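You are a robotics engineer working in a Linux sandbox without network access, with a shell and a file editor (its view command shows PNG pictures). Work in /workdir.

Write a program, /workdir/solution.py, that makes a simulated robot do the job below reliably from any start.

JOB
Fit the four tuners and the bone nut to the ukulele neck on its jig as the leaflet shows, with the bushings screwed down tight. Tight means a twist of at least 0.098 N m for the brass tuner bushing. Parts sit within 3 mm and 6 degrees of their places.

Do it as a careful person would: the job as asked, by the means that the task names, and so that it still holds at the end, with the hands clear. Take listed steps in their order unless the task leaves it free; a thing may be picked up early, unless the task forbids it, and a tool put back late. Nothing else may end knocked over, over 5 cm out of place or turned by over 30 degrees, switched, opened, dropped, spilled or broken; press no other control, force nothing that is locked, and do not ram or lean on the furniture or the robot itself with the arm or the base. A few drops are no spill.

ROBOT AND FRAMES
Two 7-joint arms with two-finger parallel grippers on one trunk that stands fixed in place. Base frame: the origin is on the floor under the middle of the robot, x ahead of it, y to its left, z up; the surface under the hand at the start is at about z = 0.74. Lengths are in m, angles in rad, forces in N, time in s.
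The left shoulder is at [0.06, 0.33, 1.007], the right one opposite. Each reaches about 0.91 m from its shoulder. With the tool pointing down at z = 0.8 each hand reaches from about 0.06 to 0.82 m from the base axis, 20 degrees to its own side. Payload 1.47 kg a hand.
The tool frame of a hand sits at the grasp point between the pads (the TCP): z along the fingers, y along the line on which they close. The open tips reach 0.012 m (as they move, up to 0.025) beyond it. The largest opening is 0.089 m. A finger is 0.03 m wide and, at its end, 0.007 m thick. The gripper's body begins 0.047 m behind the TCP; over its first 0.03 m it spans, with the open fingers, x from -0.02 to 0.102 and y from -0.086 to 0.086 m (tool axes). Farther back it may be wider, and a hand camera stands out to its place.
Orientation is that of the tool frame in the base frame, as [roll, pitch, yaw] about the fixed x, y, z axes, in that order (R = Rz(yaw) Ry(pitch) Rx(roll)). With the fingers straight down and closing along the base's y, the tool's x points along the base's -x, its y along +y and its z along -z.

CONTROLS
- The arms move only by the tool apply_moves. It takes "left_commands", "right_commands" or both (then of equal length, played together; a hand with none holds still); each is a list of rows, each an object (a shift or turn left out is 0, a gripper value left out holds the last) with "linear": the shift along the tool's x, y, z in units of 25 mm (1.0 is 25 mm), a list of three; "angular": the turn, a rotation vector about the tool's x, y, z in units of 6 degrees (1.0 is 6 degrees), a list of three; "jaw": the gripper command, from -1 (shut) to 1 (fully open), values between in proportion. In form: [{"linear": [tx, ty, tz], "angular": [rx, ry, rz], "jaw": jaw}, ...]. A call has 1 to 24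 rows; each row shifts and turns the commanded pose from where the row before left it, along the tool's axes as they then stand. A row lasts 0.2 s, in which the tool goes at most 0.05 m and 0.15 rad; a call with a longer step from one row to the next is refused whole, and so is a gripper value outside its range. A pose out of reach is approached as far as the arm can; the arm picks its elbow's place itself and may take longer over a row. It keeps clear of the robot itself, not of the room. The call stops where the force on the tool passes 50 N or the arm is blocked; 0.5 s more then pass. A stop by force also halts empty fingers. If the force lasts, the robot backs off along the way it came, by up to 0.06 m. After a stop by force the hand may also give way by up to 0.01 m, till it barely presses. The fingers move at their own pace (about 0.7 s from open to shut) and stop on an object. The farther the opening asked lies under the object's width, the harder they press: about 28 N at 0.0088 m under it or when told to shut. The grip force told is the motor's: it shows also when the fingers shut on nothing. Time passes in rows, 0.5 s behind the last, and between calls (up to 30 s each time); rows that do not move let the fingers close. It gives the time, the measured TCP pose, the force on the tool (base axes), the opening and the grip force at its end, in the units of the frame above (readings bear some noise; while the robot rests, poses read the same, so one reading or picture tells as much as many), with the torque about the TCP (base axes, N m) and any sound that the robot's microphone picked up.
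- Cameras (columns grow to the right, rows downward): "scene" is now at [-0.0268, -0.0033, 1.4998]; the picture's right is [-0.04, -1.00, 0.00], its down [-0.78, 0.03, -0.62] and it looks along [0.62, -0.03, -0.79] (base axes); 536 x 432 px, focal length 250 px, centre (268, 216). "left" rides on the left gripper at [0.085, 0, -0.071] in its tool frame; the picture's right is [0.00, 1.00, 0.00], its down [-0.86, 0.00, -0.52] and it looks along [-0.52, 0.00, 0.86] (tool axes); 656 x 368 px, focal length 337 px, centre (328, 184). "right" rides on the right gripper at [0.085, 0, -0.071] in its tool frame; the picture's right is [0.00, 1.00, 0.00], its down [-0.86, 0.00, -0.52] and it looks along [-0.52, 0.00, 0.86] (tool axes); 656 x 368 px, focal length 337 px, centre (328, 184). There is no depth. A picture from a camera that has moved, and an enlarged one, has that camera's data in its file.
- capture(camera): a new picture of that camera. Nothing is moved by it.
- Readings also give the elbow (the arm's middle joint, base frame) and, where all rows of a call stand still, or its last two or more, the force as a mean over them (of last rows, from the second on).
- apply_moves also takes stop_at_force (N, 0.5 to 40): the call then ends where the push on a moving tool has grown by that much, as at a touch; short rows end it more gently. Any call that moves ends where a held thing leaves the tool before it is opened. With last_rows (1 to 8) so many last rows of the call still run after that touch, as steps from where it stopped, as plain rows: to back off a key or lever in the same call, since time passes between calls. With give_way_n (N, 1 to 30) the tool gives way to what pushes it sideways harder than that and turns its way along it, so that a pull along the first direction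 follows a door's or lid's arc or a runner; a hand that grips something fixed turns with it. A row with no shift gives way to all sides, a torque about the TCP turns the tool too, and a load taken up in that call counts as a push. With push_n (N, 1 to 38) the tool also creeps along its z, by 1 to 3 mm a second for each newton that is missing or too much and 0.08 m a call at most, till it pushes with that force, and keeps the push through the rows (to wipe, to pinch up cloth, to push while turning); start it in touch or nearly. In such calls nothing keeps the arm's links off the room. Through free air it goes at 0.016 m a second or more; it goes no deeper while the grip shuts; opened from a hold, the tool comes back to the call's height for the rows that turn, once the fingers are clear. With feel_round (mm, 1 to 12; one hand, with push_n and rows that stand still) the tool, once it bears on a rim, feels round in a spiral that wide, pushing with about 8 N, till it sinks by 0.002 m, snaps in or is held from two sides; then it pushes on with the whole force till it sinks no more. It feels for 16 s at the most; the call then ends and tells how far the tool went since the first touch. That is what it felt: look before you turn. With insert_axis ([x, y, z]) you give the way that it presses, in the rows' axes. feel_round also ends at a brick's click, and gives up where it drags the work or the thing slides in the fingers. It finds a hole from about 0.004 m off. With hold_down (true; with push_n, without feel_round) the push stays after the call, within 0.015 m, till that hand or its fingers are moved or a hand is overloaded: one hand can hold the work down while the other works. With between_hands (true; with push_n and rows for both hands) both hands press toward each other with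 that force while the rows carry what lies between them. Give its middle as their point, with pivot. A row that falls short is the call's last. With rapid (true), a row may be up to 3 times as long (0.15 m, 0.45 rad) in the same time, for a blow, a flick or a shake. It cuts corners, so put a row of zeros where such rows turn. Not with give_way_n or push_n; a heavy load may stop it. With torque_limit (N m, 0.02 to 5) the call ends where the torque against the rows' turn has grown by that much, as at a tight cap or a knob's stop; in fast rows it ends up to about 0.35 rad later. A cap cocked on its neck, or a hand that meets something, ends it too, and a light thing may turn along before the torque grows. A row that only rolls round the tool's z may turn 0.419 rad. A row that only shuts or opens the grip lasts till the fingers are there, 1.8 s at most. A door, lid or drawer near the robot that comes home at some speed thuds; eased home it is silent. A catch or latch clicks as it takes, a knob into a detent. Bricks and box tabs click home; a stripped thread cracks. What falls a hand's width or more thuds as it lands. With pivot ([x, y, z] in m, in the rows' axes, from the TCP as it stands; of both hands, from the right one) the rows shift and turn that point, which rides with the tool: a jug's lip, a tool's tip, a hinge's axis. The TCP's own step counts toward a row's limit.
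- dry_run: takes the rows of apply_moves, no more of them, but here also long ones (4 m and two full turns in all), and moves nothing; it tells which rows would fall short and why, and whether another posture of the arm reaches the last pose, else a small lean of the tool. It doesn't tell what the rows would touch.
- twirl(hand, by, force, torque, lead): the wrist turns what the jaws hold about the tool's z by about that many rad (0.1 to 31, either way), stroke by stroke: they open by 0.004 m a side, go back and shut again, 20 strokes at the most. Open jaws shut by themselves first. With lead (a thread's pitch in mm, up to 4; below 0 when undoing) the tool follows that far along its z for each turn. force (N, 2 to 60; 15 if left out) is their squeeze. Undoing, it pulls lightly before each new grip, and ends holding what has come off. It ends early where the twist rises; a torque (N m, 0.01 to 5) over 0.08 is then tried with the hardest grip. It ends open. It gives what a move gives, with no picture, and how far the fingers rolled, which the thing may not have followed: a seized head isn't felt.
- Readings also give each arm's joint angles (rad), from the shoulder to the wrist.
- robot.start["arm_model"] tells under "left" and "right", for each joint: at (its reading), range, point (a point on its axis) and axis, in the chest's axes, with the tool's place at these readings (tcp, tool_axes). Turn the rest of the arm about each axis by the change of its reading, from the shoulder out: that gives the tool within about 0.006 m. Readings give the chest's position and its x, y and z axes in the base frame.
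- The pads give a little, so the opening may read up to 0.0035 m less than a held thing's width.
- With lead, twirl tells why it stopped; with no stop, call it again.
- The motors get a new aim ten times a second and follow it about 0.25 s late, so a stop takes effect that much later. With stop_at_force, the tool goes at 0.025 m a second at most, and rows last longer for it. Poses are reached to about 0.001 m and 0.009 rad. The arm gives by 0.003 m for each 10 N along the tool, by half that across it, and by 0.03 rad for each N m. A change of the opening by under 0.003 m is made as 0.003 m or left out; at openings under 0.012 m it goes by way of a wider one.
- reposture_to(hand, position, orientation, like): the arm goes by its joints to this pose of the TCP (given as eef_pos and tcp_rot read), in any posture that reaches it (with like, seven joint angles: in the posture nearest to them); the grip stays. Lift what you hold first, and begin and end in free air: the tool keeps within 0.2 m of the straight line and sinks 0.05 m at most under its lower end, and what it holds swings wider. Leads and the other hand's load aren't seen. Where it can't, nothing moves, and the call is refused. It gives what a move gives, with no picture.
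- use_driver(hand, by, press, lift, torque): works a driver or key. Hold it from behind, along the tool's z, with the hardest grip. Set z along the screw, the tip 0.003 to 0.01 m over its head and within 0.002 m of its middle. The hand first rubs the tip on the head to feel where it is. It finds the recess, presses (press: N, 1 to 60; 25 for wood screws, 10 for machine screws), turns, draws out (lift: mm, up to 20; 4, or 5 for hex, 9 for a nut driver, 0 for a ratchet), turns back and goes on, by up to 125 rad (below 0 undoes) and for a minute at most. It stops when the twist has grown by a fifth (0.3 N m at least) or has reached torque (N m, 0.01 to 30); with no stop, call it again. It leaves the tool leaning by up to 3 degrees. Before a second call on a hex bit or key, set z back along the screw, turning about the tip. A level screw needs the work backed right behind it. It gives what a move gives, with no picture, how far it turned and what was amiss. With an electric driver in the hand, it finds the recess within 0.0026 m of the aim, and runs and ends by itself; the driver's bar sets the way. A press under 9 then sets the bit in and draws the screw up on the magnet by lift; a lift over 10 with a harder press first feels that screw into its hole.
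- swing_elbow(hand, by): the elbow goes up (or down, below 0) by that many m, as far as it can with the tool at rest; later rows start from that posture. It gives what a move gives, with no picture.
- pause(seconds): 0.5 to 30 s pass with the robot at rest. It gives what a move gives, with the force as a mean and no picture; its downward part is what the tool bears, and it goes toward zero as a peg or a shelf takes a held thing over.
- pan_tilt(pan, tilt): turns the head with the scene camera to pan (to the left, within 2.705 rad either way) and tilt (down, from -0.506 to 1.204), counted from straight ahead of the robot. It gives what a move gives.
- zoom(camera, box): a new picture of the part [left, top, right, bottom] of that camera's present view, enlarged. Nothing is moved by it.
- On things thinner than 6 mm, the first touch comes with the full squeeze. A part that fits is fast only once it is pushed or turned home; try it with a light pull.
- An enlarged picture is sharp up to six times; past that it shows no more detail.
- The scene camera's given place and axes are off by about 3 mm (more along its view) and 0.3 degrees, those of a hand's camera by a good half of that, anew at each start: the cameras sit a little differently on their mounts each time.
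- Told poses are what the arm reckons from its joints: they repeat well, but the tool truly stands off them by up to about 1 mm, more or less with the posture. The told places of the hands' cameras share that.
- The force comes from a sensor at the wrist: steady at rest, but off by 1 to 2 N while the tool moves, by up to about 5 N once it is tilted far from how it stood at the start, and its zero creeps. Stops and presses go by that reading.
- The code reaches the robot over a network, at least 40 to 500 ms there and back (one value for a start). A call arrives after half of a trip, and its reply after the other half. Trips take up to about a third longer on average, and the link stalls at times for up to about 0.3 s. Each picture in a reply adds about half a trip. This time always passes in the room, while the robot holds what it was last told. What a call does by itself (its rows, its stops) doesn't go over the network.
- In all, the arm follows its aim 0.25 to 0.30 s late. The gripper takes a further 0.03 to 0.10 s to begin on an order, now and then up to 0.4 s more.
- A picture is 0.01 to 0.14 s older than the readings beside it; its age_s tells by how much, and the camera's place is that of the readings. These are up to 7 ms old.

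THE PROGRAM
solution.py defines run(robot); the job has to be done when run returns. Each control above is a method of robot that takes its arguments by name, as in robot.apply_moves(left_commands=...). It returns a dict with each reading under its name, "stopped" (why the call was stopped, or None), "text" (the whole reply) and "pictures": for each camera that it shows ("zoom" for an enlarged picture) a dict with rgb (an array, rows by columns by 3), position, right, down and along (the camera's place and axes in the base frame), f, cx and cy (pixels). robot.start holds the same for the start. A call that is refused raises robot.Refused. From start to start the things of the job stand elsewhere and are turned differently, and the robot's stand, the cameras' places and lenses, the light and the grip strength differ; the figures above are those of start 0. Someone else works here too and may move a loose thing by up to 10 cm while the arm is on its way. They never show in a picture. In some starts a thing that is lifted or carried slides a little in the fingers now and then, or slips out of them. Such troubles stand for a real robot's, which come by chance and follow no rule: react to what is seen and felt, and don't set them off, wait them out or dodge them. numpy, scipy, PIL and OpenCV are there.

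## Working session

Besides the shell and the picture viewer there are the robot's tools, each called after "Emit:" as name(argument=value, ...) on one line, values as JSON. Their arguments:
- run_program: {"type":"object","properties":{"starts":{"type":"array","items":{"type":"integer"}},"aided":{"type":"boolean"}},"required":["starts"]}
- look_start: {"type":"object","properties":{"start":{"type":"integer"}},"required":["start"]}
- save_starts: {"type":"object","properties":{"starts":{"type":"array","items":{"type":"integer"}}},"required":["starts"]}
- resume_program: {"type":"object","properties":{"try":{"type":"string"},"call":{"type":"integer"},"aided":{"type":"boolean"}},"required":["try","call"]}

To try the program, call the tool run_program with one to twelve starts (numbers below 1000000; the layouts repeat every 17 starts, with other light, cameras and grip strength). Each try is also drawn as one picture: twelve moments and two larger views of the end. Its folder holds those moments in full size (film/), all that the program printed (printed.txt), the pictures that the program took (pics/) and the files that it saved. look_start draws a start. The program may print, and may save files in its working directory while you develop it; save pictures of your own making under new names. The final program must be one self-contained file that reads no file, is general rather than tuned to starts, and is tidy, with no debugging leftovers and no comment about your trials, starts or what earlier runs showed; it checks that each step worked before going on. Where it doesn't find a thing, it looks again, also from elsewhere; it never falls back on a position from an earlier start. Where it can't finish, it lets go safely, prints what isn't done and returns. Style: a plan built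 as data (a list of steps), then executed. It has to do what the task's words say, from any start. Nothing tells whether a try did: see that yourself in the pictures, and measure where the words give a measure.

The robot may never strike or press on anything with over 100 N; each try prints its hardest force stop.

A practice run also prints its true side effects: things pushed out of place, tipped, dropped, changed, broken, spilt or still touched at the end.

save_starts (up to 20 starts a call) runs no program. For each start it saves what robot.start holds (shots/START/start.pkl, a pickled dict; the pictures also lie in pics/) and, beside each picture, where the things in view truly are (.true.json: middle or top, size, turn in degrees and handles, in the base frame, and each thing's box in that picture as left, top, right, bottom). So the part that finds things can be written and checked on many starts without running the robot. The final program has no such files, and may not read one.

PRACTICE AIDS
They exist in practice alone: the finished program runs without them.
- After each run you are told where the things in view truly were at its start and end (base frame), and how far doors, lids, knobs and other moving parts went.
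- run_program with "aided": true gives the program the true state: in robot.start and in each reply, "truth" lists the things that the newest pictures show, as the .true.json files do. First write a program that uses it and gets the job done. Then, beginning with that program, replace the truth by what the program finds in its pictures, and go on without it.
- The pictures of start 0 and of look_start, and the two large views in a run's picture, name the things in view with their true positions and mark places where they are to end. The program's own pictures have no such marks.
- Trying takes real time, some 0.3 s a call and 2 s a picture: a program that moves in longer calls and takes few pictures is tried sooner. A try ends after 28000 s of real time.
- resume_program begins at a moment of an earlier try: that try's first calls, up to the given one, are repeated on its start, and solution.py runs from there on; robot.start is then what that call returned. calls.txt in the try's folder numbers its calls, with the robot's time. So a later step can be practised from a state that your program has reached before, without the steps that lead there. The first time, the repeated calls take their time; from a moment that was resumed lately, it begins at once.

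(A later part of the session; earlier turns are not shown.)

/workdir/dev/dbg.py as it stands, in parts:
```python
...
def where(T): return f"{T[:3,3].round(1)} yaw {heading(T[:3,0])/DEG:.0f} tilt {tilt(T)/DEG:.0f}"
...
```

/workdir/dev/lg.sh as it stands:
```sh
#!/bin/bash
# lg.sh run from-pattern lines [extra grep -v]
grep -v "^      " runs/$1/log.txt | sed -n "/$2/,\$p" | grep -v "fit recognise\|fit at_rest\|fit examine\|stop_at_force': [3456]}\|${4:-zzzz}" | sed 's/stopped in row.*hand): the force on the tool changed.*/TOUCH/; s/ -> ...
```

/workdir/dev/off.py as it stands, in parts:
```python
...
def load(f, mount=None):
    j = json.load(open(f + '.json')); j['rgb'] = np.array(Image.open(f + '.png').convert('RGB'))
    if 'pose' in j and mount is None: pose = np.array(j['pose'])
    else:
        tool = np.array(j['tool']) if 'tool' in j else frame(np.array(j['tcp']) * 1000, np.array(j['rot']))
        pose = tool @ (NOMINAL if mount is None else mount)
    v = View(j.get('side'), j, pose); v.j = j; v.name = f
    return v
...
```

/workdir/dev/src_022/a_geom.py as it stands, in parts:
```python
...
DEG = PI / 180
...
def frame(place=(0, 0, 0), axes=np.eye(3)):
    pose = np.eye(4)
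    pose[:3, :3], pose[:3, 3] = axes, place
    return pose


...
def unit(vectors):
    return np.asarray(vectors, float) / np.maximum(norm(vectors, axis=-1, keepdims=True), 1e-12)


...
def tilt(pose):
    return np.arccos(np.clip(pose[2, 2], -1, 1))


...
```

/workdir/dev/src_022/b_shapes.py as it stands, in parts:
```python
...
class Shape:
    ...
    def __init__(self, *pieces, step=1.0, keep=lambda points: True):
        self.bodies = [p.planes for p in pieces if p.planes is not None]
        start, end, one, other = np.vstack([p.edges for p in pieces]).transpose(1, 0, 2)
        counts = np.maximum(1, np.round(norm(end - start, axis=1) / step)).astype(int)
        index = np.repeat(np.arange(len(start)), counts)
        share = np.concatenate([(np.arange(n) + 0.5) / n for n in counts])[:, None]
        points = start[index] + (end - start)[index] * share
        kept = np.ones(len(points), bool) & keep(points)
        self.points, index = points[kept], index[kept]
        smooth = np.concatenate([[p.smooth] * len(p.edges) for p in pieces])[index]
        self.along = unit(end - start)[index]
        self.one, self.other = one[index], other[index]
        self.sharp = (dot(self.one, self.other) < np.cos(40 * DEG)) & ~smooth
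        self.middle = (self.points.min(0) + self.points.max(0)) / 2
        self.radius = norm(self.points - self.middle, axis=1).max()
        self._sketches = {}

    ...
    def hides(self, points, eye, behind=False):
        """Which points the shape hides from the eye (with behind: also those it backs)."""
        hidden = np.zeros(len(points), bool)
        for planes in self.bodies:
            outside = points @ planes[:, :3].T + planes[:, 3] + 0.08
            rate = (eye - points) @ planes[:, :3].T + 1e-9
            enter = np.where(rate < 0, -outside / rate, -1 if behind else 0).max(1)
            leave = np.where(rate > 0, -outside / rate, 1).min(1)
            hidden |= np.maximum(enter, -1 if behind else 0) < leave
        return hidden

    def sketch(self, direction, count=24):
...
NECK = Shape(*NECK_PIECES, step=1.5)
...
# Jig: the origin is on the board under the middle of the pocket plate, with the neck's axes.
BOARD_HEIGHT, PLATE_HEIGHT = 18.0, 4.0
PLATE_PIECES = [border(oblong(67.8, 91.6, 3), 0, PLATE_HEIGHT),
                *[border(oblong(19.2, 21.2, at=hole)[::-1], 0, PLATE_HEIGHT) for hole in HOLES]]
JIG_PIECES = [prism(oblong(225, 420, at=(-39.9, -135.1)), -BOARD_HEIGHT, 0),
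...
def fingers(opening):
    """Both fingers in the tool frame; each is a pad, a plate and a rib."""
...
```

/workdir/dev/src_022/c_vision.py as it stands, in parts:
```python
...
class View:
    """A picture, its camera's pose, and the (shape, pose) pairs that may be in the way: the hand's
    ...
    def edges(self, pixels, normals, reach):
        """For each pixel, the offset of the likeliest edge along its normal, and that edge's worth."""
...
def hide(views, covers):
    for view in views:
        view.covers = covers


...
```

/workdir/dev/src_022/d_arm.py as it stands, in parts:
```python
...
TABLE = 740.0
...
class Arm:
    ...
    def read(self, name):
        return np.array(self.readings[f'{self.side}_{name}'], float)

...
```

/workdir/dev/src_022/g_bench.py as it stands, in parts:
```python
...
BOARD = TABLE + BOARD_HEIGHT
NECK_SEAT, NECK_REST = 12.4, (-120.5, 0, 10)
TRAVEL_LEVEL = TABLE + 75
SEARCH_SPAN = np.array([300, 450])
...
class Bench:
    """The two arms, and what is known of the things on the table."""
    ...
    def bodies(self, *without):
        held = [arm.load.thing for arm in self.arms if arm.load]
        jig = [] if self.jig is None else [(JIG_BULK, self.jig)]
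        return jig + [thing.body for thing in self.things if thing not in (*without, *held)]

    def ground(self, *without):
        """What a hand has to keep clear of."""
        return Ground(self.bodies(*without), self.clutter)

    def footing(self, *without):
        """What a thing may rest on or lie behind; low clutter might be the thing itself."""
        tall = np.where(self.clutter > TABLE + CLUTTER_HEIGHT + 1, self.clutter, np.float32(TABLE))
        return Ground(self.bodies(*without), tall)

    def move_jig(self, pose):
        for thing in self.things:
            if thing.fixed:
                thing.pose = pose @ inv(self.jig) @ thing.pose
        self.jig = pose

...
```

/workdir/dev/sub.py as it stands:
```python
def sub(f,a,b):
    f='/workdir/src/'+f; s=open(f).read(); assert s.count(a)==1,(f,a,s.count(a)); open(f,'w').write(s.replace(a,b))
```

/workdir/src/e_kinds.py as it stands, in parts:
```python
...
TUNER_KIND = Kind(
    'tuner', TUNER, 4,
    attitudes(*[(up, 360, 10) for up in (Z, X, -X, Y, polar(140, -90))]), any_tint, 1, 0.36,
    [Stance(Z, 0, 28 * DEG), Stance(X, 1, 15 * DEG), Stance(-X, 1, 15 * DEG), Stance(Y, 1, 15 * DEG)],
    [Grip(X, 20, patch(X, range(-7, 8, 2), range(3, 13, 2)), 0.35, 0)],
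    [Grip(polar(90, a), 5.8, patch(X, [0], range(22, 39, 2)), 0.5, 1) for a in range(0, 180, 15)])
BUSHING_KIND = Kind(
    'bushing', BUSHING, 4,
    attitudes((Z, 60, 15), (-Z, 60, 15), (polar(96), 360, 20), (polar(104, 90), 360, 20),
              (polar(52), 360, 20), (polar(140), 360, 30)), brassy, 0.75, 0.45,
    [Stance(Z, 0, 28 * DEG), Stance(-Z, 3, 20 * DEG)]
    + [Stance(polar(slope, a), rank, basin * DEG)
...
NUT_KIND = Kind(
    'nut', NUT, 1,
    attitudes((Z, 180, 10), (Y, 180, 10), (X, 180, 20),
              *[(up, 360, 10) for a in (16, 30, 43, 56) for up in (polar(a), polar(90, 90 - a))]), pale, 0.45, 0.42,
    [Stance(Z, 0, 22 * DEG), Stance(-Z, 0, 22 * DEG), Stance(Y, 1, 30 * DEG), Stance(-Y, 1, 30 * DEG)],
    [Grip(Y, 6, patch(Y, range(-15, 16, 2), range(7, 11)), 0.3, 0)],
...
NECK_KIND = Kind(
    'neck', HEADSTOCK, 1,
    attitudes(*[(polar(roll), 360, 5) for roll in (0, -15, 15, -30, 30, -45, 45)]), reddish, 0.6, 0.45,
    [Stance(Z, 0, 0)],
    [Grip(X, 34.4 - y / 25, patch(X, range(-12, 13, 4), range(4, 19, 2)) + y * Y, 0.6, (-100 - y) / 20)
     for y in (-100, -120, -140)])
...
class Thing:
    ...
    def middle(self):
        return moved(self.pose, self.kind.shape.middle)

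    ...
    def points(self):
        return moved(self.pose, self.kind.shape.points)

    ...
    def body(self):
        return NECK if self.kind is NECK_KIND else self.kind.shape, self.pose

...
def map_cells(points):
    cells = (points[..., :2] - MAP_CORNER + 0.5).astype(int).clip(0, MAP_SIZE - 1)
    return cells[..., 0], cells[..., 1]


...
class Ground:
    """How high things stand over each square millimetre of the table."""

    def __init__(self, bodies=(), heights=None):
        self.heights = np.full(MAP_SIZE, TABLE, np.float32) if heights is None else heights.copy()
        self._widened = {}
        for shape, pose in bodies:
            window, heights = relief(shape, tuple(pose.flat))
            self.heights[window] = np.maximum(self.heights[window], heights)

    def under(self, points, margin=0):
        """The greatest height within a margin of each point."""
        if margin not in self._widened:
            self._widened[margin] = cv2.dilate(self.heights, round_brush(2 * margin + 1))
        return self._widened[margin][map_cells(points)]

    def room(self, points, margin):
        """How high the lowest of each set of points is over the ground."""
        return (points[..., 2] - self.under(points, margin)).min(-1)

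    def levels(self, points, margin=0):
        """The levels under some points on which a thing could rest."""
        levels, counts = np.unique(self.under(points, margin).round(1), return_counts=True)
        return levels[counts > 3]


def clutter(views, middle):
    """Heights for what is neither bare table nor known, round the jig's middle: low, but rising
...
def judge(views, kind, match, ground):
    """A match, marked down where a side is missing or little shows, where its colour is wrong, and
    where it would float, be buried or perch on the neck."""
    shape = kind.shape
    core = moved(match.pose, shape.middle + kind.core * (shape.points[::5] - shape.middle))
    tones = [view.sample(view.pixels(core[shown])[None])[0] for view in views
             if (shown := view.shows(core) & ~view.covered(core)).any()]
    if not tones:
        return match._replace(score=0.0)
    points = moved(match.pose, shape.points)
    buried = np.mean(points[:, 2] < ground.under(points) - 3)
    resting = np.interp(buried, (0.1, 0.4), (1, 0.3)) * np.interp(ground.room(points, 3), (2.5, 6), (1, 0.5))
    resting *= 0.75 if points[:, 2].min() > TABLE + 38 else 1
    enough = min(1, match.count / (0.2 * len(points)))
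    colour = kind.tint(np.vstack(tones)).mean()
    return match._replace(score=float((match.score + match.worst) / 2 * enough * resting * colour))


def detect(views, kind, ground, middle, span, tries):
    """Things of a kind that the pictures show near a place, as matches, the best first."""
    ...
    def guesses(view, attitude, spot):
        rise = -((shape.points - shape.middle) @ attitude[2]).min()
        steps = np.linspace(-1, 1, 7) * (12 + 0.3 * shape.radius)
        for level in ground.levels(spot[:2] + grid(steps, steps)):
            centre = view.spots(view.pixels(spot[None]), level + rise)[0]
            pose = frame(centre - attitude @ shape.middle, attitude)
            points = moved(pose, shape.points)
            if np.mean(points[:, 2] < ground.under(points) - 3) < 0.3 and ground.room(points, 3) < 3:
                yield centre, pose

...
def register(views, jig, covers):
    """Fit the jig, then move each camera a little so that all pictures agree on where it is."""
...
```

View /workdir/v/a.png

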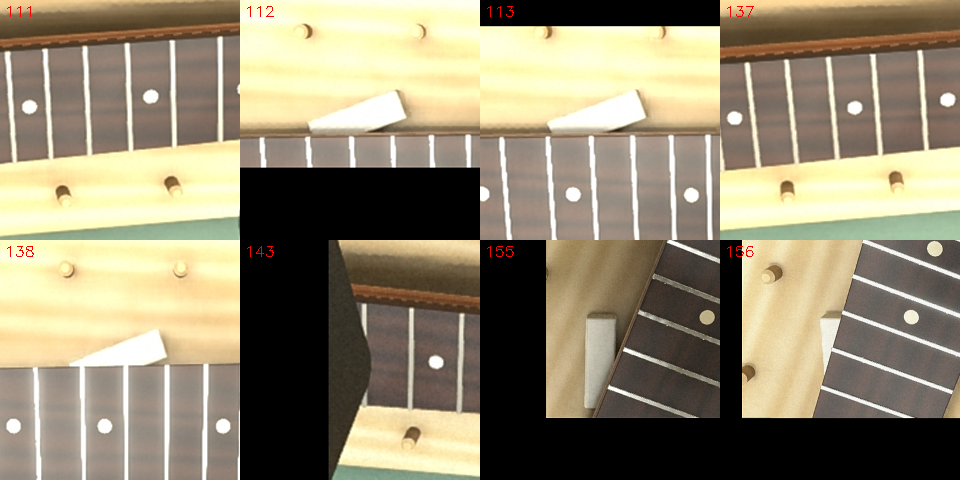

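```bash
cd /workdir; for s in 99 101 103 104 106 107 109 112 113 115; do echo "$s: $(sed -n '/STEP stand the nut/,$p' runs/022_start$s/log.txt | grep "^  lower\|fit sits" | sed 's/ -> .*//; s/fit sits p[0-9]*,p[0-9]* //; s/ n[0-9]* / /; s/  */ /g' | awk -F, '{printf "%s,%s]", $1,$2}')"; done; for s in 103 113; do grep -B7 "fell short" runs/022_start$s/log.txt | cut -c1-190; done
```

```text
99:  lower 4.2 [0.5,0.2] lower rub 4.0 [0.8,0.5] lower rub 0.8 [-0.5,-0.8] 0.66 d[-0.5,-1.0] 0.83 d[-0.4,-0.0]
101:  lower 4.1 [0.5,0.2] lower rub 4.0 [1.0,1.0] lower rub 4.0 [1.1,0.7] lower rub 0.3 [-0.1,-0.7] 0.58 d[0.0,-0.2] 0.70 d[-0.7,0.2]
103:  lower 4.5 [-0.5,0.6] lower rub 4.4 [0.3,0.4] lower rub 1.0 [0.0,-0.1] 0.65 d[-0.5,-0.3] 0.81 d[0.5,-0.0]
104:  lower 5.6 [-0.1,0.3] lower rub 2.7 [0.3,-0.2] 0.64 d[-1.3,0.5] 0.69 d[-0.3,-0.3] 0.67 d[0.2,-0.3] 0.71 d[-0.1,-1.1] 0.58 d[-0.7,-0.3] 0.64 d[-0.5,0.3]
106:  lower 4.2 [-0.3,-0.8] lower rub 0.1 [0.3,-0.4] 0.56 d[-0.3,0.9] 0.77 d[0.4,0.4] 0.61 d[0.1,-1.4] 0.79 d[1.7,0.1]
107:  lower 4.6 [1.0,-0.3] lower rub 1.0 [0.6,-0.8] 0.65 d[0.8,-0.2] 0.76 d[0.8,-1.4] 0.53 d[-0.4,-0.2] 0.82 d[0.7,0.2]
109:  lower 4.3 [0.4,-0.0] lower rub 4.2 [1.1,0.3] lower rub 1.0 [-0.3,0.1] 0.63 d[0.7,0.1] 0.76 d[-1.0,-0.2]
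112:  lower 4.7 [-0.1,-0.0] lower rub 4.6 [-0.7,-0.7] lower rub 1.6 [0.7,0.8] 0.71 d[0.4,-0.2] 0.75 d[-1.7,-0.3]
113:  lower -0.0 [0.3,0.3] 0.70 d[0.1,0.1] 0.63 d[-0.2,-0.6]
115:  lower 4.4 [0.4,0.0] lower rub 4.3 [0.9,0.7] lower rub 4.3 [1.1,-0.1] lower rub 0.2 [0.2,-0.6] 0.62 d[-0.4,-0.2] 0.78 d[-0.0,-0.6]
      #595 r apply  at [376.1 117.  790.5] yaw 120 lean 70 e [-0.1  0.6  0. ] w 14.0 F [-0.3 -0.1 -0.4] q[ 0.2 -0.9  2. ] 
      #596 r apply  at [376.6 116.2 774.2] yaw 120 lean 70 e [ 0.4 -0.2  0. ] w 14.0 F [ 0.3  0.2 -1. ] q[ 0.2 -0.9  2. ] 
   !#597 r apply {'stop_at_force': 3} at [376.1 116.8 764.6] yaw 120 lean 70 e [-0.1  0.4  6.4] w 14.0 F [-0.4  0.3 -0.1] q[ 0.2 -0.9  2. ] stopped in row 8 (right hand): the force on the to
      #598 r apply  at [376.1 116.7 764.6] yaw 120 lean 70 e [-0.1  0.3  0. ] w 28.3 F [-0.9 -0.1 -0.5] q[ 0.2 -0.9  2. ] 
      #599 r apply  at [364.8 135.4 772.6] yaw 120 lean 70 e [  9.8 -17.6  -7.4] w 28.3 F [ 0.1  0.2 -0.7] q[ 0.1 -0.9  2.1] 
      #600 r apply  at [364.9 136.1 826. ] yaw 120 lean 70 e [  9.9 -16.9  -6.8] w 28.3 F [ 0.   0.3 -0.6] q[ 0.1 -0.9  2.1] 
      #601 r apply  at [418.5 117.6 830.1] yaw 129 lean 14 e [  9.1 -17.5  -7.3] w 88.9 F [-0.3  0.1  0.3] q[ 0.5 -0.6  1.1] 
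  TROUBLE Trouble('the right arm fell short of a pose')
   !#804 r apply {'stop_at_force': 6} at [733.2 -17.9 785.9] yaw 56 lean 5 e [-0.8  0.1 -0.3] w 14.0 F [-0.1 -0.6 -0.3] q[ 0.3 -0.2  1.3] 
      #805 r pause  at [733.4 -17.8 786.3] yaw 56 lean 5 e [-0.6  0.2  0.1] w 14.0 F [-0.1 -0.6 -0.2] q[ 0.3 -0.2  1.3] 
      #806 r apply  at [733.4 -17.8 786.2] yaw 56 lean 5 e [-0.6  0.2 -0. ] w 6.0 F [ 0.  -0.6 -0.1] q[ 0.3 -0.2  1.3] 
      #807 r apply  at [732.1 -18.1 811.2] yaw 56 lean 5 e [-1.9 -0.1 -0. ] w 6.0 F [ 0.  -0.2 -0.1] q[ 0.2 -0.2  1.3] 
      #808 r apply  at [731.4 -18.4 827. ] yaw 56 lean 5 e [ -2.6  -0.4 -16.2] w 6.0 F [ 0.2 -0.5 -0.4] q[ 0.2 -0.2  1.4] 
      #809 r apply  at [431.8  11.9 826.7] yaw -150 lean 5 e [ -3.   -1.2 -16.5] w 6.0 F [ 0.  -0.2 -0.2] q[ 0.8 -0.4  0.9] 
      #810 r apply  at [432.8  13.2 768.3] yaw -150 lean 5 e [-2.   0.1 -9.5] w 6.0 F [-2.6 -2.4 14.8] q[ 0.7 -0.5  0.8] 
  TROUBLE Trouble('the right arm fell short of a pose')
```

```bash
cd /workdir; dev/lg.sh 022_start109 "STEP stand tuner 2" 62 "detect\|state" | cut -c1-150
```

```text
STEP stand tuner 2 in its pocket (real 791s, clock 416.5)
  take tuner [404.9 -79.5 739.7] yaw 16 tilt 0 by right cost 8.1 w 20 o 28 lean 0 off 0 bite 1.8 then None
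    fit take p053 0.51 n342 d[-0.3,-0.4,0.0,-0.0,-0.0,-0.1]
    fit aim_at p054 0.45 n322 d[0.6,1.3,-0.0,-1.4,-1.4,0.6]
    fit refit_jig p054 0.54 n309 d[-0.3,0.2,-0.0,0.0,-0.0,0.0]
  lower 2.6 [0.4,1.0,2.6,-1.1,-1.5,-0.0]
  lower 6.9 [-0.7,0.8,6.9,-1.2,-1.3,-0.1]
  lower 3.2 [0.5,0.4,3.2,-1.2,-1.3,-0.1]
  lower 3.2 [-0.3,1.2,3.2,-1.1,-1.3,-0.0]
  lower 6.9 [0.4,-0.5,6.9,-1.2,-1.3,-0.1]
  lower 7.0 [-0.0,-0.1,7.0,-1.2,-1.3,-0.1]
  lower 3.1 [0.5,-0.2,3.1,-1.2,-1.3,-0.1]
  TROUBLE Trouble('the tuner would not go in')
STEP have the hands empty (real 863s, clock 503.1)
  examine tuner [399. -35. 763.] -> True [397.6 -36.1 759.9] yaw -60 tilt 0
STEP stand tuner 2 in its pocket (real 878s, clock 519.9)
  take tuner [385.7 -42.8 739.7] yaw -60 tilt 0 by right cost 8.1 w 20 o 28 lean 0 off 0 bite 1.8 then None
    fit take p057 0.53 n339 d[-0.1,-0.7,-0.0,0.0,-0.0,0.2]
    fit aim_at p058 0.51 n329 d[0.2,-0.3,-0.0,-0.2,0.8,-0.7]
    fit refit_jig p058 0.55 n302 d[-0.2,0.4,-0.0,0.0,-0.0,0.0]
  lower -0.1 [-0.1,0.0,-0.1,-0.1,0.9,-0.3]
    fit fit_tuner p059 0.59 n322 d[0.4,0.5,0.0,0.0,0.0,0.9]
STEP stand tuner 3 in its pocket (real 902s, clock 557.5)
  take tuner [ 407.9 -132.3  739.7] yaw 144 tilt 0 by right cost 8.1 w 20 o 28 lean 0 off 0 bite 1.8 then None
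    fit take p060 0.56 n339 d[-0.4,-0.0,0.0,-0.0,0.0,0.3]
    fit aim_at p061 0.44 n337 d[-0.3,0.2,-0.0,-1.4,0.7,-0.4]
    fit refit_jig p061 0.60 n273 d[1.3,-1.2,0.0,-0.0,0.0,-0.0]
  lower 3.9 [0.9,-0.0,3.9,-1.0,0.6,0.1]
  lower 4.3 [-0.2,0.2,4.3,-1.0,0.6,0.1]
  lower 1.1 [-0.3,0.3,1.1,-1.0,0.6,0.1]
    fit fit_tuner p062 0.61 n322 d[0.0,0.3,-0.0,0.0,-0.0,0.5]
STEP stand tuner 4 in its pocket (real 948s, clock 619.0)
  take tuner [ 559.4 -325.1  748.9] yaw -6 tilt 91 by right cost 25.5 w 20 o 28 lean 0 off -2 bite -0.5 then [ 1.13 24.79]
    fit take p063 0.48 n314 d[-0.3,0.0,0.1,-0.0,-0.0,0.0]
  examine tuner [ 557. -345.  762.] -> True [ 557.2 -345.2  762.3] yaw -6 tilt 91
  TROUBLE Trouble('the tuner could not be reached by the fingers')
STEP stand tuner 4 in its pocket (real 979s, clock 662.1)
  take tuner [ 559.5 -325.   748.9] yaw -6 tilt 91 by right cost 34.4 w 20 o 28 lean 0 off -5 bite 6.2 then [ 0.   27.58]
    fit take p068 0.59 n220 d[-0.4,0.0,0.3,0.0,1.1,-0.0]
  examine tuner [399. -38. 762.] -> True [399.7 -37.1 762.4] yaw -60 tilt 90
  take tuner [417.1 -26.9 748.8] yaw -60 tilt 90 by right cost 9.9 w 5.8 o 14 lean 0 off -6 bite 6.2 then [ 1.22 43.21]
    fit take p071 0.45 n335 d[0.4,0.0,0.2,0.0,-0.1,0.0]
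  examine tuner [398. -37. 767.] -> True [393.6 -28.7 759.9] yaw 30 tilt 0
  take tuner [400.4 -40.6 739.7] yaw 30 tilt 0 by right cost 8.1 w 20 o 28 lean 0 off -0 bite 1.7 then None
    fit take p074 0.56 n339 d[-0.1,-0.3,-0.0,0.0,-0.0,0.0]
   !#462 r apply  at [466.1  -3.4 842.1] yaw -40 lean 0 e [-131.3  -73.1   41. ] w 0.0 F [-0.1 -0.2  0.3] q[-0.4  0.2  0.8] stopped in row 5 (right ha
  TROUBLE Trouble('the tuner slipped in the fingers')
STEP have the hands empty (real 1068s, clock 786.9)
  TROUBLE Trouble('the tuner has fallen')
STEP find the jig and the parts (real 1068s, clock 786.9)
    fit register p075,p076 0.47 n2877 d[-1.0,-0.1,-0.0,0.0,-0.0,0.0]
    fit lies_still p082,p086 0.75 n991 d[-0.9,-0.7,0.0,-0.0,0.0,-0.2]
    fit lies_still p083,p084 0.59 n997 d[0.8,0.3,0.0,0.0,0.0,-0.4]
    fit lies_still p083,p084 0.39 n983 d[-0.4,0.1,0.0,0.0,0.0,-2.7]
    fit lies_still p082,p083 0.56 n999 d[-0.7,0.1,0.0,0.0,0.0,-0.3]
    fit lies_still p081,p086 0.69 n542 d[0.2,0.3,0.0,0.0,0.0,1.8]
    fit lies_still p076,p079 0.61 n525 d[-1.2,-0.4,0.0,0.0,-0.0,0.3]
    fit lies_still p077,p078 0.66 n603 d[-1.6,1.5,1.3,0.3,-0.1,0.5]
  examine tuner [410. -17. 761.] -> True [410.3 -17.4 759.8] yaw 34 tilt 0
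  examine nut [ 646. -314.  756.] -> True [ 646.6 -313.   754.4] yaw 111 tilt 33
STEP stand tuner 4 in its pocket (real 1177s, clock 892.9)
  take tuner [418.  -28.7 739.7] yaw 34 tilt 0 by right cost 8.1 w 20 o 28 lean 0 off -0 bite 1.8 then None
```

```bash
cd /workdir; for s in 104 106 107 112; do sed -n '/STEP stand the nut/,$p' runs/022_start$s/log.txt | grep "^  lower\|fit sits\|fit aim_at\|refit\|stop_at_force': 10\|look_over" | tail -9 | cut -c1-140; echo; done; grep -n "^808\|^807" runs/022_start113/calls.txt; grep -c . runs/022_start113/calls.txt; grep -v "zoom$\|apply_moves$\|pause$" runs/022_start113/calls.txt | cut -c1-200 | tail -8
```

```text
    fit look_over p123,p124 0.74 n357 d[2.1,-0.0,-0.4,0.2,-0.0,-0.4] -> [617.7  81.8 782.2] yaw -1 tilt 0
    fit look_over p123,p124 0.33 n235 d[-0.7,-1.2,-1.7,-0.1,0.1,-0.9] -> [633.3 124.1 756.3] yaw -91 tilt 0
    fit look_over p123,p124 0.66 n504 d[-0.6,0.7,0.8,-0.1,-0.1,0.6] -> [632.8 124.7 779.4] yaw 6 tilt 0
    fit look_over p123,p124 0.46 n233 d[0.2,-1.8,-0.5,-0.3,-0.2,2.6] -> [632.9 169.2 757.5] yaw -88 tilt 0
    fit look_over p123,p124 0.63 n482 d[-0.3,1.0,0.4,0.0,-0.0,0.8] -> [633.1 170.9 779. ] yaw 19 tilt 0
    fit look_over p123,p124 0.23 n212 d[0.6,0.5,-0.3,0.1,0.1,-1.2] -> [599.  124.1 757.7] yaw 89 tilt 0
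    fit look_over p123,p124 0.65 n483 d[-0.1,0.6,1.2,-0.0,-0.1,1.0] -> [598.  124.7 779.8] yaw 38 tilt 0
    fit look_over p123,p124 0.20 n217 d[0.1,0.8,-0.4,-0.1,0.0,-0.9] -> [598.8 169.6 757.6] yaw 89 tilt 0
    fit look_over p123,p124 0.65 n477 d[-0.6,0.8,0.6,0.1,0.1,0.8] -> [598.  171.  779.2] yaw 10 tilt 0

    fit look_over p125,p126 0.75 n294 d[0.7,0.7,-1.6,-0.2,-0.1,1.5] -> [716.1  81.2 781. ] yaw 1 tilt 0
    fit look_over p125,p126 0.48 n243 d[-0.6,-0.9,-0.5,0.1,-0.0,-2.6] -> [732.7 123.8 757.5] yaw -93 tilt 0
    fit look_over p125,p126 0.56 n458 d[0.1,1.3,0.2,-0.1,-0.0,1.2] -> [732.9 123.8 778.8] yaw 34 tilt 0
    fit look_over p125,p126 0.54 n235 d[-1.0,-0.9,-1.8,-0.0,0.0,-2.9] -> [732.7 170.3 756.2] yaw -93 tilt 0
    fit look_over p125,p126 0.54 n485 d[-0.1,1.1,1.1,-0.1,0.1,1.2] -> [733.5 169.4 779.7] yaw 35 tilt 0
    fit look_over p125,p126 0.36 n221 d[1.1,1.1,-0.2,-0.1,0.1,-2.0] -> [697.5 124.3 757.8] yaw 88 tilt 0
    fit look_over p125,p126 0.53 n407 d[-1.2,1.2,-0.7,-0.1,-0.0,0.4] -> [697.4 124.4 777.9] yaw -3 tilt 0
    fit look_over p125,p126 0.28 n220 d[1.0,0.7,-0.1,0.2,0.1,-0.0] -> [697.9 170.2 757.9] yaw 90 tilt 0
    fit look_over p125,p126 0.59 n480 d[-0.2,0.8,1.0,0.0,-0.0,0.9] -> [698.8 169.8 779.6] yaw 22 tilt 0

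    fit look_over p217,p218 0.66 n301 d[0.8,-0.0,-1.1,0.0,-0.1,-0.2] -> [665.9  81.4 781.5] yaw -0 tilt 0
    fit look_over p217,p218 0.53 n230 d[-0.7,0.3,-1.6,0.2,0.2,-1.0] -> [683.  124.2 756.4] yaw -91 tilt 0
    fit look_over p217,p218 0.55 n382 d[-0.0,0.3,-0.8,0.2,-0.1,2.6] -> [682.8 123.9 777.8] yaw -15 tilt 0
    fit look_over p217,p218 0.48 n230 d[-0.5,-0.4,-1.5,-0.1,-0.2,-1.4] -> [682.3 169.9 756.5] yaw -91 tilt 0
    fit look_over p217,p218 0.52 n205 d[-0.5,0.1,-1.3,0.1,0.0,0.5] -> [682.4 169.9 777.3] yaw -20 tilt 0
    fit look_over p217,p218 0.48 n238 d[0.5,0.2,-0.6,0.0,0.0,-2.7] -> [647.4 124.  757.4] yaw 87 tilt 0
    fit look_over p217,p218 0.61 n479 d[-0.2,0.1,0.4,0.0,-0.2,-0.9] -> [647.5 123.8 779. ] yaw -1 tilt 0
    fit look_over p217,p218 0.43 n238 d[0.5,0.2,-0.4,-0.1,-0.1,-3.3] -> [647.4 170.  757.6] yaw 87 tilt 0
    fit look_over p217,p218 0.55 n217 d[-0.0,0.6,-1.4,0.2,-0.0,1.4] -> [647.4 170.2 777.2] yaw 35 tilt 0

    fit look_over p139,p140 0.73 n294 d[-0.7,-0.6,0.1,0.1,-0.1,-0.2] -> [664.   31.3 782.7] yaw -1 tilt 0
    fit look_over p139,p140 0.49 n232 d[0.4,0.1,-0.6,0.1,0.1,-1.0] -> [682.7  74.8 757.4] yaw -91 tilt 0
    fit look_over p139,p140 0.59 n471 d[0.4,0.3,0.5,-0.1,-0.2,3.1] -> [682.5  74.6 779.1] yaw 46 tilt 0
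    fit look_over p139,p140 0.47 n229 d[0.3,-0.3,-0.5,-0.0,-0.0,-1.5] -> [682.5 121.  757.5] yaw -92 tilt 0
    fit look_over p139,p140 0.55 n389 d[0.4,0.6,-0.8,0.1,-0.2,-1.4] -> [682.8 120.9 777.8] yaw 28 tilt 0
    fit look_over p139,p140 0.52 n231 d[-0.8,0.1,-0.3,-0.0,0.2,-2.1] -> [647.5  74.7 757.7] yaw 88 tilt 0
    fit look_over p139,p140 0.57 n497 d[0.1,0.3,1.2,0.0,-0.0,1.7] -> [647.4  74.6 779.8] yaw 28 tilt 0
    fit look_over p139,p140 0.49 n238 d[-0.7,0.3,0.2,-0.0,-0.0,-2.8] -> [647.5 120.8 758.2] yaw 87 tilt 0
    fit look_over p139,p140 0.52 n403 d[0.1,0.2,-0.6,0.0,-0.1,-0.6] -> [647.6 120.6 778. ] yaw 55 tilt 0

807:807 2216.5 s apply_moves
808:808 2217.8 s apply_moves
870
767 2085.7 s twirl
773 2133.9 s twirl
779 2163.4 s twirl
785 2175.9 s reposture_to
793 2192.8 s reposture_to
813 2231.4 s reposture_to
862 2313.9 s reposture_to
870 2328.6 s reposture_to
```

```bash
cd /workdir; for s in 104 106; do sed -n '/STEP stand the nut/,/STEP look/p' runs/022_start$s/log.txt | sed -n '/^  lower/,$p' | grep -v "pic p" | sed 's/stopped in row.*//; s/ q\[.*\]//' | awk 'NR<=10 || /fit|TROUB|STEP|exam/' | cut -c1-150; echo; done
```

```text
  lower 5.6 [-0.1,0.3,5.6,0.2,1.6,-0.1]
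   !#840 l apply {'push_n': 5} at [618.1  81.8 818.7] yaw -1 lean 0 e [ 1.1  1.1 -0.3] w 6.1 F [-0.7  1.   5.3] 
      #841 l pause  at [617.3  81.6 816.1] yaw -1 lean 0 e [ 0.3  0.9 -2.6] w 6.1 F [-1.   0.3  2. ] 
  lower rub 2.7 [0.3,-0.2,2.7,0.2,1.5,0.0]
      #842 l apply  at [617.7  82.  816.4] yaw -1 lean 0 e [ 0.7  1.3 -2.3] w 13.7 F [-0.2  0.9  2.1] 
      #843 l apply  at [617.1  81.6 859.6] yaw -1 lean 0 e [ 0.1  0.9 -4.1] w 14.1 F [-0.2 -0.2 -0.9] 
      #844 l apply  at [617.3  81.7 859.8] yaw -1 lean 0 e [ 0.3  1.  -3.9] w 0.0 F [-0.2 -0.2 -1. ] 
      #845 l apply  at [618.   83.  819.8] yaw -1 lean 0 e [ 0.3  1.1 -3.9] w 0.0 F [-0.1 -0.2 -0.8] 
   !#846 l apply {'stop_at_force': 10} at [618.5  82.3 818.9] yaw -1 lean 0 e [0.8 0.4 6.2] w 0.0 F [-0.2  0.2  0.2] 
      #847 l apply  at [617.8  82.3 853.6] yaw -1 lean 0 e [ 0.1  0.4 -0.3] w 0.0 F [-0.2 -0.3 -1.2] 
    fit sits p117,p118 0.64 n698 d[-1.3,0.5,-0.0,-0.0,0.0,0.3] -> [616.6 147.7 770.4] yaw 0 tilt 0
    fit sits p117,p118 0.69 n335 d[-0.3,-0.3,2.2,0.2,-1.3,-1.2] -> [616.5  82.1 784.8] yaw -1 tilt 1
    fit sits p119,p120 0.67 n600 d[0.2,-0.3,0.0,-0.0,0.0,-0.4] -> [616.8 147.4 770.4] yaw -0 tilt 0
    fit sits p119,p120 0.71 n380 d[-0.1,-1.1,-0.1,-6.1,2.0,-1.0] -> [616.4  81.  782.5] yaw -1 tilt 6
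    fit sits p121,p122 0.58 n652 d[-0.7,-0.3,-0.0,-0.0,0.0,-0.1] -> [616.1 147.2 770.4] yaw -0 tilt 0
    fit sits p121,p122 0.64 n290 d[-0.5,0.3,-1.3,1.6,0.3,-0.5] -> [615.1  82.2 781.3] yaw -1 tilt 2
STEP look the work over (real 2728s, clock 2269.7)

  lower 4.2 [-0.3,-0.8,4.2,0.7,2.1,-0.2]
   !#932 l apply {'push_n': 5} at [716.7  80.9 814.8] yaw 1 lean 0 e [ 0.2  0.  -4. ] w 6.0 F [-0.8  0.6  3.5] 
      #933 l pause  at [716.7  80.9 814.8] yaw 1 lean 0 e [0.2 0.  0. ] w 6.0 F [-0.8  0.7  3.1] 
  lower rub 0.1 [0.3,-0.4,0.1,0.7,2.1,-0.2]
      #934 l apply  at [717.4  81.1 814.8] yaw 1 lean 0 e [0.9 0.2 0. ] w 14.0 F [0.5 0.7 3.9] 
      #935 l apply  at [716.5  80.3 857.8] yaw 1 lean 0 e [ 0.  -0.6 -2. ] w 14.0 F [0.8 0.  0.4] 
      #936 l apply  at [716.5  80.3 857.4] yaw 1 lean 0 e [ 0.  -0.6 -2.4] w 0.0 F [1.  0.  0.4] 
      #937 l apply  at [716.5  80.5 821.3] yaw 1 lean 0 e [-0.2 -0.5 -2.4] w 0.0 F [0.9 0.  0.3] 
   !#938 l apply {'stop_at_force': 10} at [717.1  80.1 817.7] yaw 1 lean 0 e [ 0.4 -0.9  5. ] w 0.0 F [0.7 0.3 1.3] 
      #939 l apply  at [716.6  80.3 852.7] yaw 1 lean 0 e [-0.1 -0.7  0. ] w 0.0 F [0.7 0.1 0.1] 
    fit sits p121,p122 0.56 n666 d[-0.3,0.9,-0.0,0.0,-0.0,-0.7] -> [716.3 147.3 770.4] yaw -1 tilt 0
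    fit sits p121,p122 0.77 n271 d[0.4,0.4,-4.4,0.8,1.0,1.2] -> [715.9  82.3 778.2] yaw 0 tilt 1
    fit sits p123,p124 0.61 n690 d[0.1,-1.4,0.0,0.0,0.0,-0.2] -> [716.4 145.9 770.4] yaw -1 tilt 0
    fit sits p123,p124 0.79 n358 d[1.7,0.1,-0.4,-0.2,1.1,1.1] -> [717.1  80.6 782.2] yaw 0 tilt 1
STEP look the work over (real 2863s, clock 2186.8)
```

```bash
cd /workdir; cat > dev/o1.py <<'E'
"""offline survey on saved pictures: o1.py run state first last kind [x y z]"""
exec(open('/workdir/dev/off.py').read())
import resource
run, st, a, b, kn = sys.argv[1:6]
jig, cl, things = pickle.load(open(f'runs/{run}/state{st}.pkl', 'rb'))
K = {k.name: k for k in (TUNER_KIND, BUSHING_KIND, NUT_KIND, NECK_KIND)}
B = Bench.__new__(Bench); B.arms = []; B.jig = jig; B.clutter = np.float32(cl) + TABLE; B.misses = []
B.things = [Thing(K[n], p, f) for n, p, f in things]
views = []
for n in range(int(a), int(b) + 1):
    v = load(f'runs/{run}/p{n:03d}'); v.own = [(fingers(v.j['width']), np.array(v.j['tool']))]; views.append(v)
rss = lambda: resource.getrusage(0).ru_maxrss // 1024
print('rss', rss()); t = time.time()
m = register(views, B.jig, B.bodies()[1:]); B.move_jig(m.pose); print('reg', round(m.score, 2), rss(), round(time.time() - t, 1))
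hide(views, B.bodies())
ms = detect(views, K[kn], B.footing(), B.middle, SEARCH_SPAN, 140); print('det', rss(), round(time.time() - t, 1))
for m in ms[:6]: print(round(m.score, 2), m.count, Thing(K[kn], m.pose).middle.round(1), round(tilt(m.pose) / DEG))
if len(sys.argv) > 6:
    p = np.array(list(map(float, sys.argv[6:9])))
    print('near', [(i, round(m.score, 2), m.count) for i, m in enumerate(ms) if norm(Thing(K[kn], m.pose).middle - p) < 15])
sc = pickle.load(open(glob.glob('shots/*/start.pkl')[0], 'rb'))['pictures']['scene']
ov = View('scene', sc, frame(np.multiply(sc['position'], 1000), np.c_[sc['right'], sc['down'], sc['along']])); hide([ov], B.bodies())
clutter([ov, *views], B.middle); print('clutter', rss(), round(time.time() - t, 1))
E
export OMP_NUM_THREADS=1 OPENBLAS_NUM_THREADS=1; python3 dev/o1.py 022_start102 2 109 120 nut 637 -45 761
```

```text
rss 102
reg 0.43 208 0.9
det 257 18.4
0.62 416 [ 510.5 -278.2  743.1] 89
0.62 408 [ 486.6 -278.1  743.2] 85
0.46 498 [ 510.4 -270.7  742.6] 90
0.39 517 [ 486.6 -268.9  743.5] 87
0.34 502 [ 510.5 -271.4  746.1] 81
0.33 481 [605.7 -84.  802.9] 84
near []
clutter 796 32.3
```

```bash
cd /workdir; cat > /tmp/e.py <<'E'
exec(open('dev/sub.py').read())
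sub('b_shapes.py', """        self.bodies = [p.planes for p in pieces if p.planes is not None]
""", """        self.bodies = [p.planes for p in pieces if p.planes is not None]
        corners = [p.edges[:, 0] for p in pieces if p.planes is not None]
        self.balls = [(c.mean(0), norm(c - c.mean(0), axis=1).max()) for c in corners]
""")
sub('b_shapes.py', """        hidden = np.zeros(len(points), bool)
        for planes in self.bodies:
            outside = points @ planes[:, :3].T + planes[:, 3] + 0.08
            rate = (eye - points) @ planes[:, :3].T + 1e-9
            enter = np.where(rate < 0, -outside / rate, -1 if behind else 0).max(1)
            leave = np.where(rate > 0, -outside / rate, 1).min(1)
            hidden |= np.maximum(enter, -1 if behind else 0) < leave
        return hidden
""", """        hidden, rays, first = np.zeros(len(points), bool), unit(points - eye), -1 if behind else 0
        for planes, (centre, radius) in zip(self.bodies, self.balls):
            way = centre - eye
            near = np.flatnonzero((rays @ way) ** 2 > way @ way - radius ** 2)
            for start in range(0, len(near), 5000):
                index = near[start:start + 5000]
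                outside = points[index] @ planes[:, :3].T + planes[:, 3] + 0.08
                rate = (eye - points[index]) @ planes[:, :3].T + 1e-9
                enter = np.where(rate < 0, -outside / rate, first).max(1, initial=first)
                hidden[index] |= enter < np.where(rate > 0, -outside / rate, 1).min(1)
        return hidden
""")
sub('e_kinds.py', """    \"\"\"How high things stand over each square millimetre of the table.\"\"\"
""", """    \"\"\"How high things stand over each square millimetre of the table. The floors leave out the
    neck, which has a gap under it.\"\"\"
""")
sub('e_kinds.py', """        self._widened = {}
        for shape, pose in bodies:
            window""", """        self.floors, self._widened = self.heights, {}
        for shape, pose in sorted(bodies, key=lambda body: body[0] is NECK):
            if shape is NECK:
                self.floors = self.heights.copy()
            window""")
sub('e_kinds.py', """    def levels(self, points, margin=0):
""", """    def buried(self, points, depth=3):
        \"\"\"The share of some points that would lie inside something.\"\"\"
        over_floor = points[..., 2] - self.floors[map_cells(points)]
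        in_gap = (over_floor > -depth) & (over_floor < NECK_SEAT)
        return np.mean((points[..., 2] < self.under(points) - depth) & ~in_gap, axis=-1)

    def levels(self, points, margin=0):
""")
sub('e_kinds.py', """    buried = np.mean(points[:, 2] < ground.under(points) - 3)
    resting = np.interp(buried, (0.1, 0.4), (1, 0.3)) * np.interp(ground.room(points, 3), (2.5, 6), (1, 0.5))
""", """    resting = np.interp(ground.buried(points), (0.1, 0.4), (1, 0.3))
    resting *= np.interp(ground.room(points, 3), (2.5, 6), (1, 0.5))
""")
sub('e_kinds.py', "if np.mean(points[:, 2] < ground.under(points) - 3) < 0.3 and", "if ground.buried(points) < 0.3 and")
sub('g_bench.py', "NECK_SEAT, NECK_REST = 12.4, (-120.5, 0, 10)\n", "")
sub('b_shapes.py', "BOARD_HEIGHT, PLATE_HEIGHT = 18.0, 4.0\n", "BOARD_HEIGHT, PLATE_HEIGHT = 18.0, 4.0\nNECK_SEAT, NECK_REST = 12.4, (-120.5, 0, 10)\n")
E
python3 /tmp/e.py; export OMP_NUM_THREADS=1 OPENBLAS_NUM_THREADS=1; python3 dev/o1.py 022_start102 2 109 120 nut 637 -45 761; python3 -m cProfile -s tottime dev/o1.py 022_start102 2 109 120 nut 2>&1 | sed -n '/tottime/,$p' | head -16 | cut -c1-130
```

```text
rss 103
reg 0.43 207 0.6
det 263 13.4
0.65 318 [635.7 -44.2 761.2] 91
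0.62 416 [ 510.5 -278.2  743.1] 89
0.62 408 [ 486.6 -278.1  743.2] 85
0.47 279 [ 616.7 -145.7  786.8] 32
0.46 498 [ 510.4 -270.7  742.6] 90
0.44 482 [618.6  80.3 771.4] 25
near [(0, 0.65, 318), (29, 0.25, 118)]
clutter 304 14.5
   ncalls  tottime  percall  cumtime  percall filename:lineno(function)
   159073    2.696    0.000    2.696    0.000 {method 'reduce' of 'numpy.ufunc' objects}
    28032    2.033    0.000    4.062    0.000 b_shapes.py:96(hides)
       12    1.893    0.158    6.332    0.528 c_vision.py:157(search)
    11984    0.844    0.000    0.853    0.000 c_vision.py:23(pixels)
     3654    0.742    0.000    2.150    0.001 c_vision.py:55(edges)
    87353    0.669    0.000    0.711    0.000 a_geom.py:60(moved)
     4974    0.495    0.000    0.495    0.000 {method 'argmax' of 'numpy.ndarray' objects}
    11382    0.451    0.000    0.451    0.000 {remap}
    58626    0.419    0.000    1.159    0.000 _linalg.py:2623(norm)
    39457    0.403    0.000    0.865    0.000 _linalg.py:557(inv)
    39492    0.321    0.000    1.041    0.000 a_geom.py:64(unit)
    23422    0.273    0.000    0.326    0.000 {built-in method builtins.sorted}
   133413    0.262    0.000    0.899    0.000 numeric.py:680(flatnonzero)
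     7646    0.250    0.000    0.772    0.000 numeric.py:1556(cross)
    14616    0.238    0.000    0.927    0.000 c_vision.py:62(<genexpr>)
```

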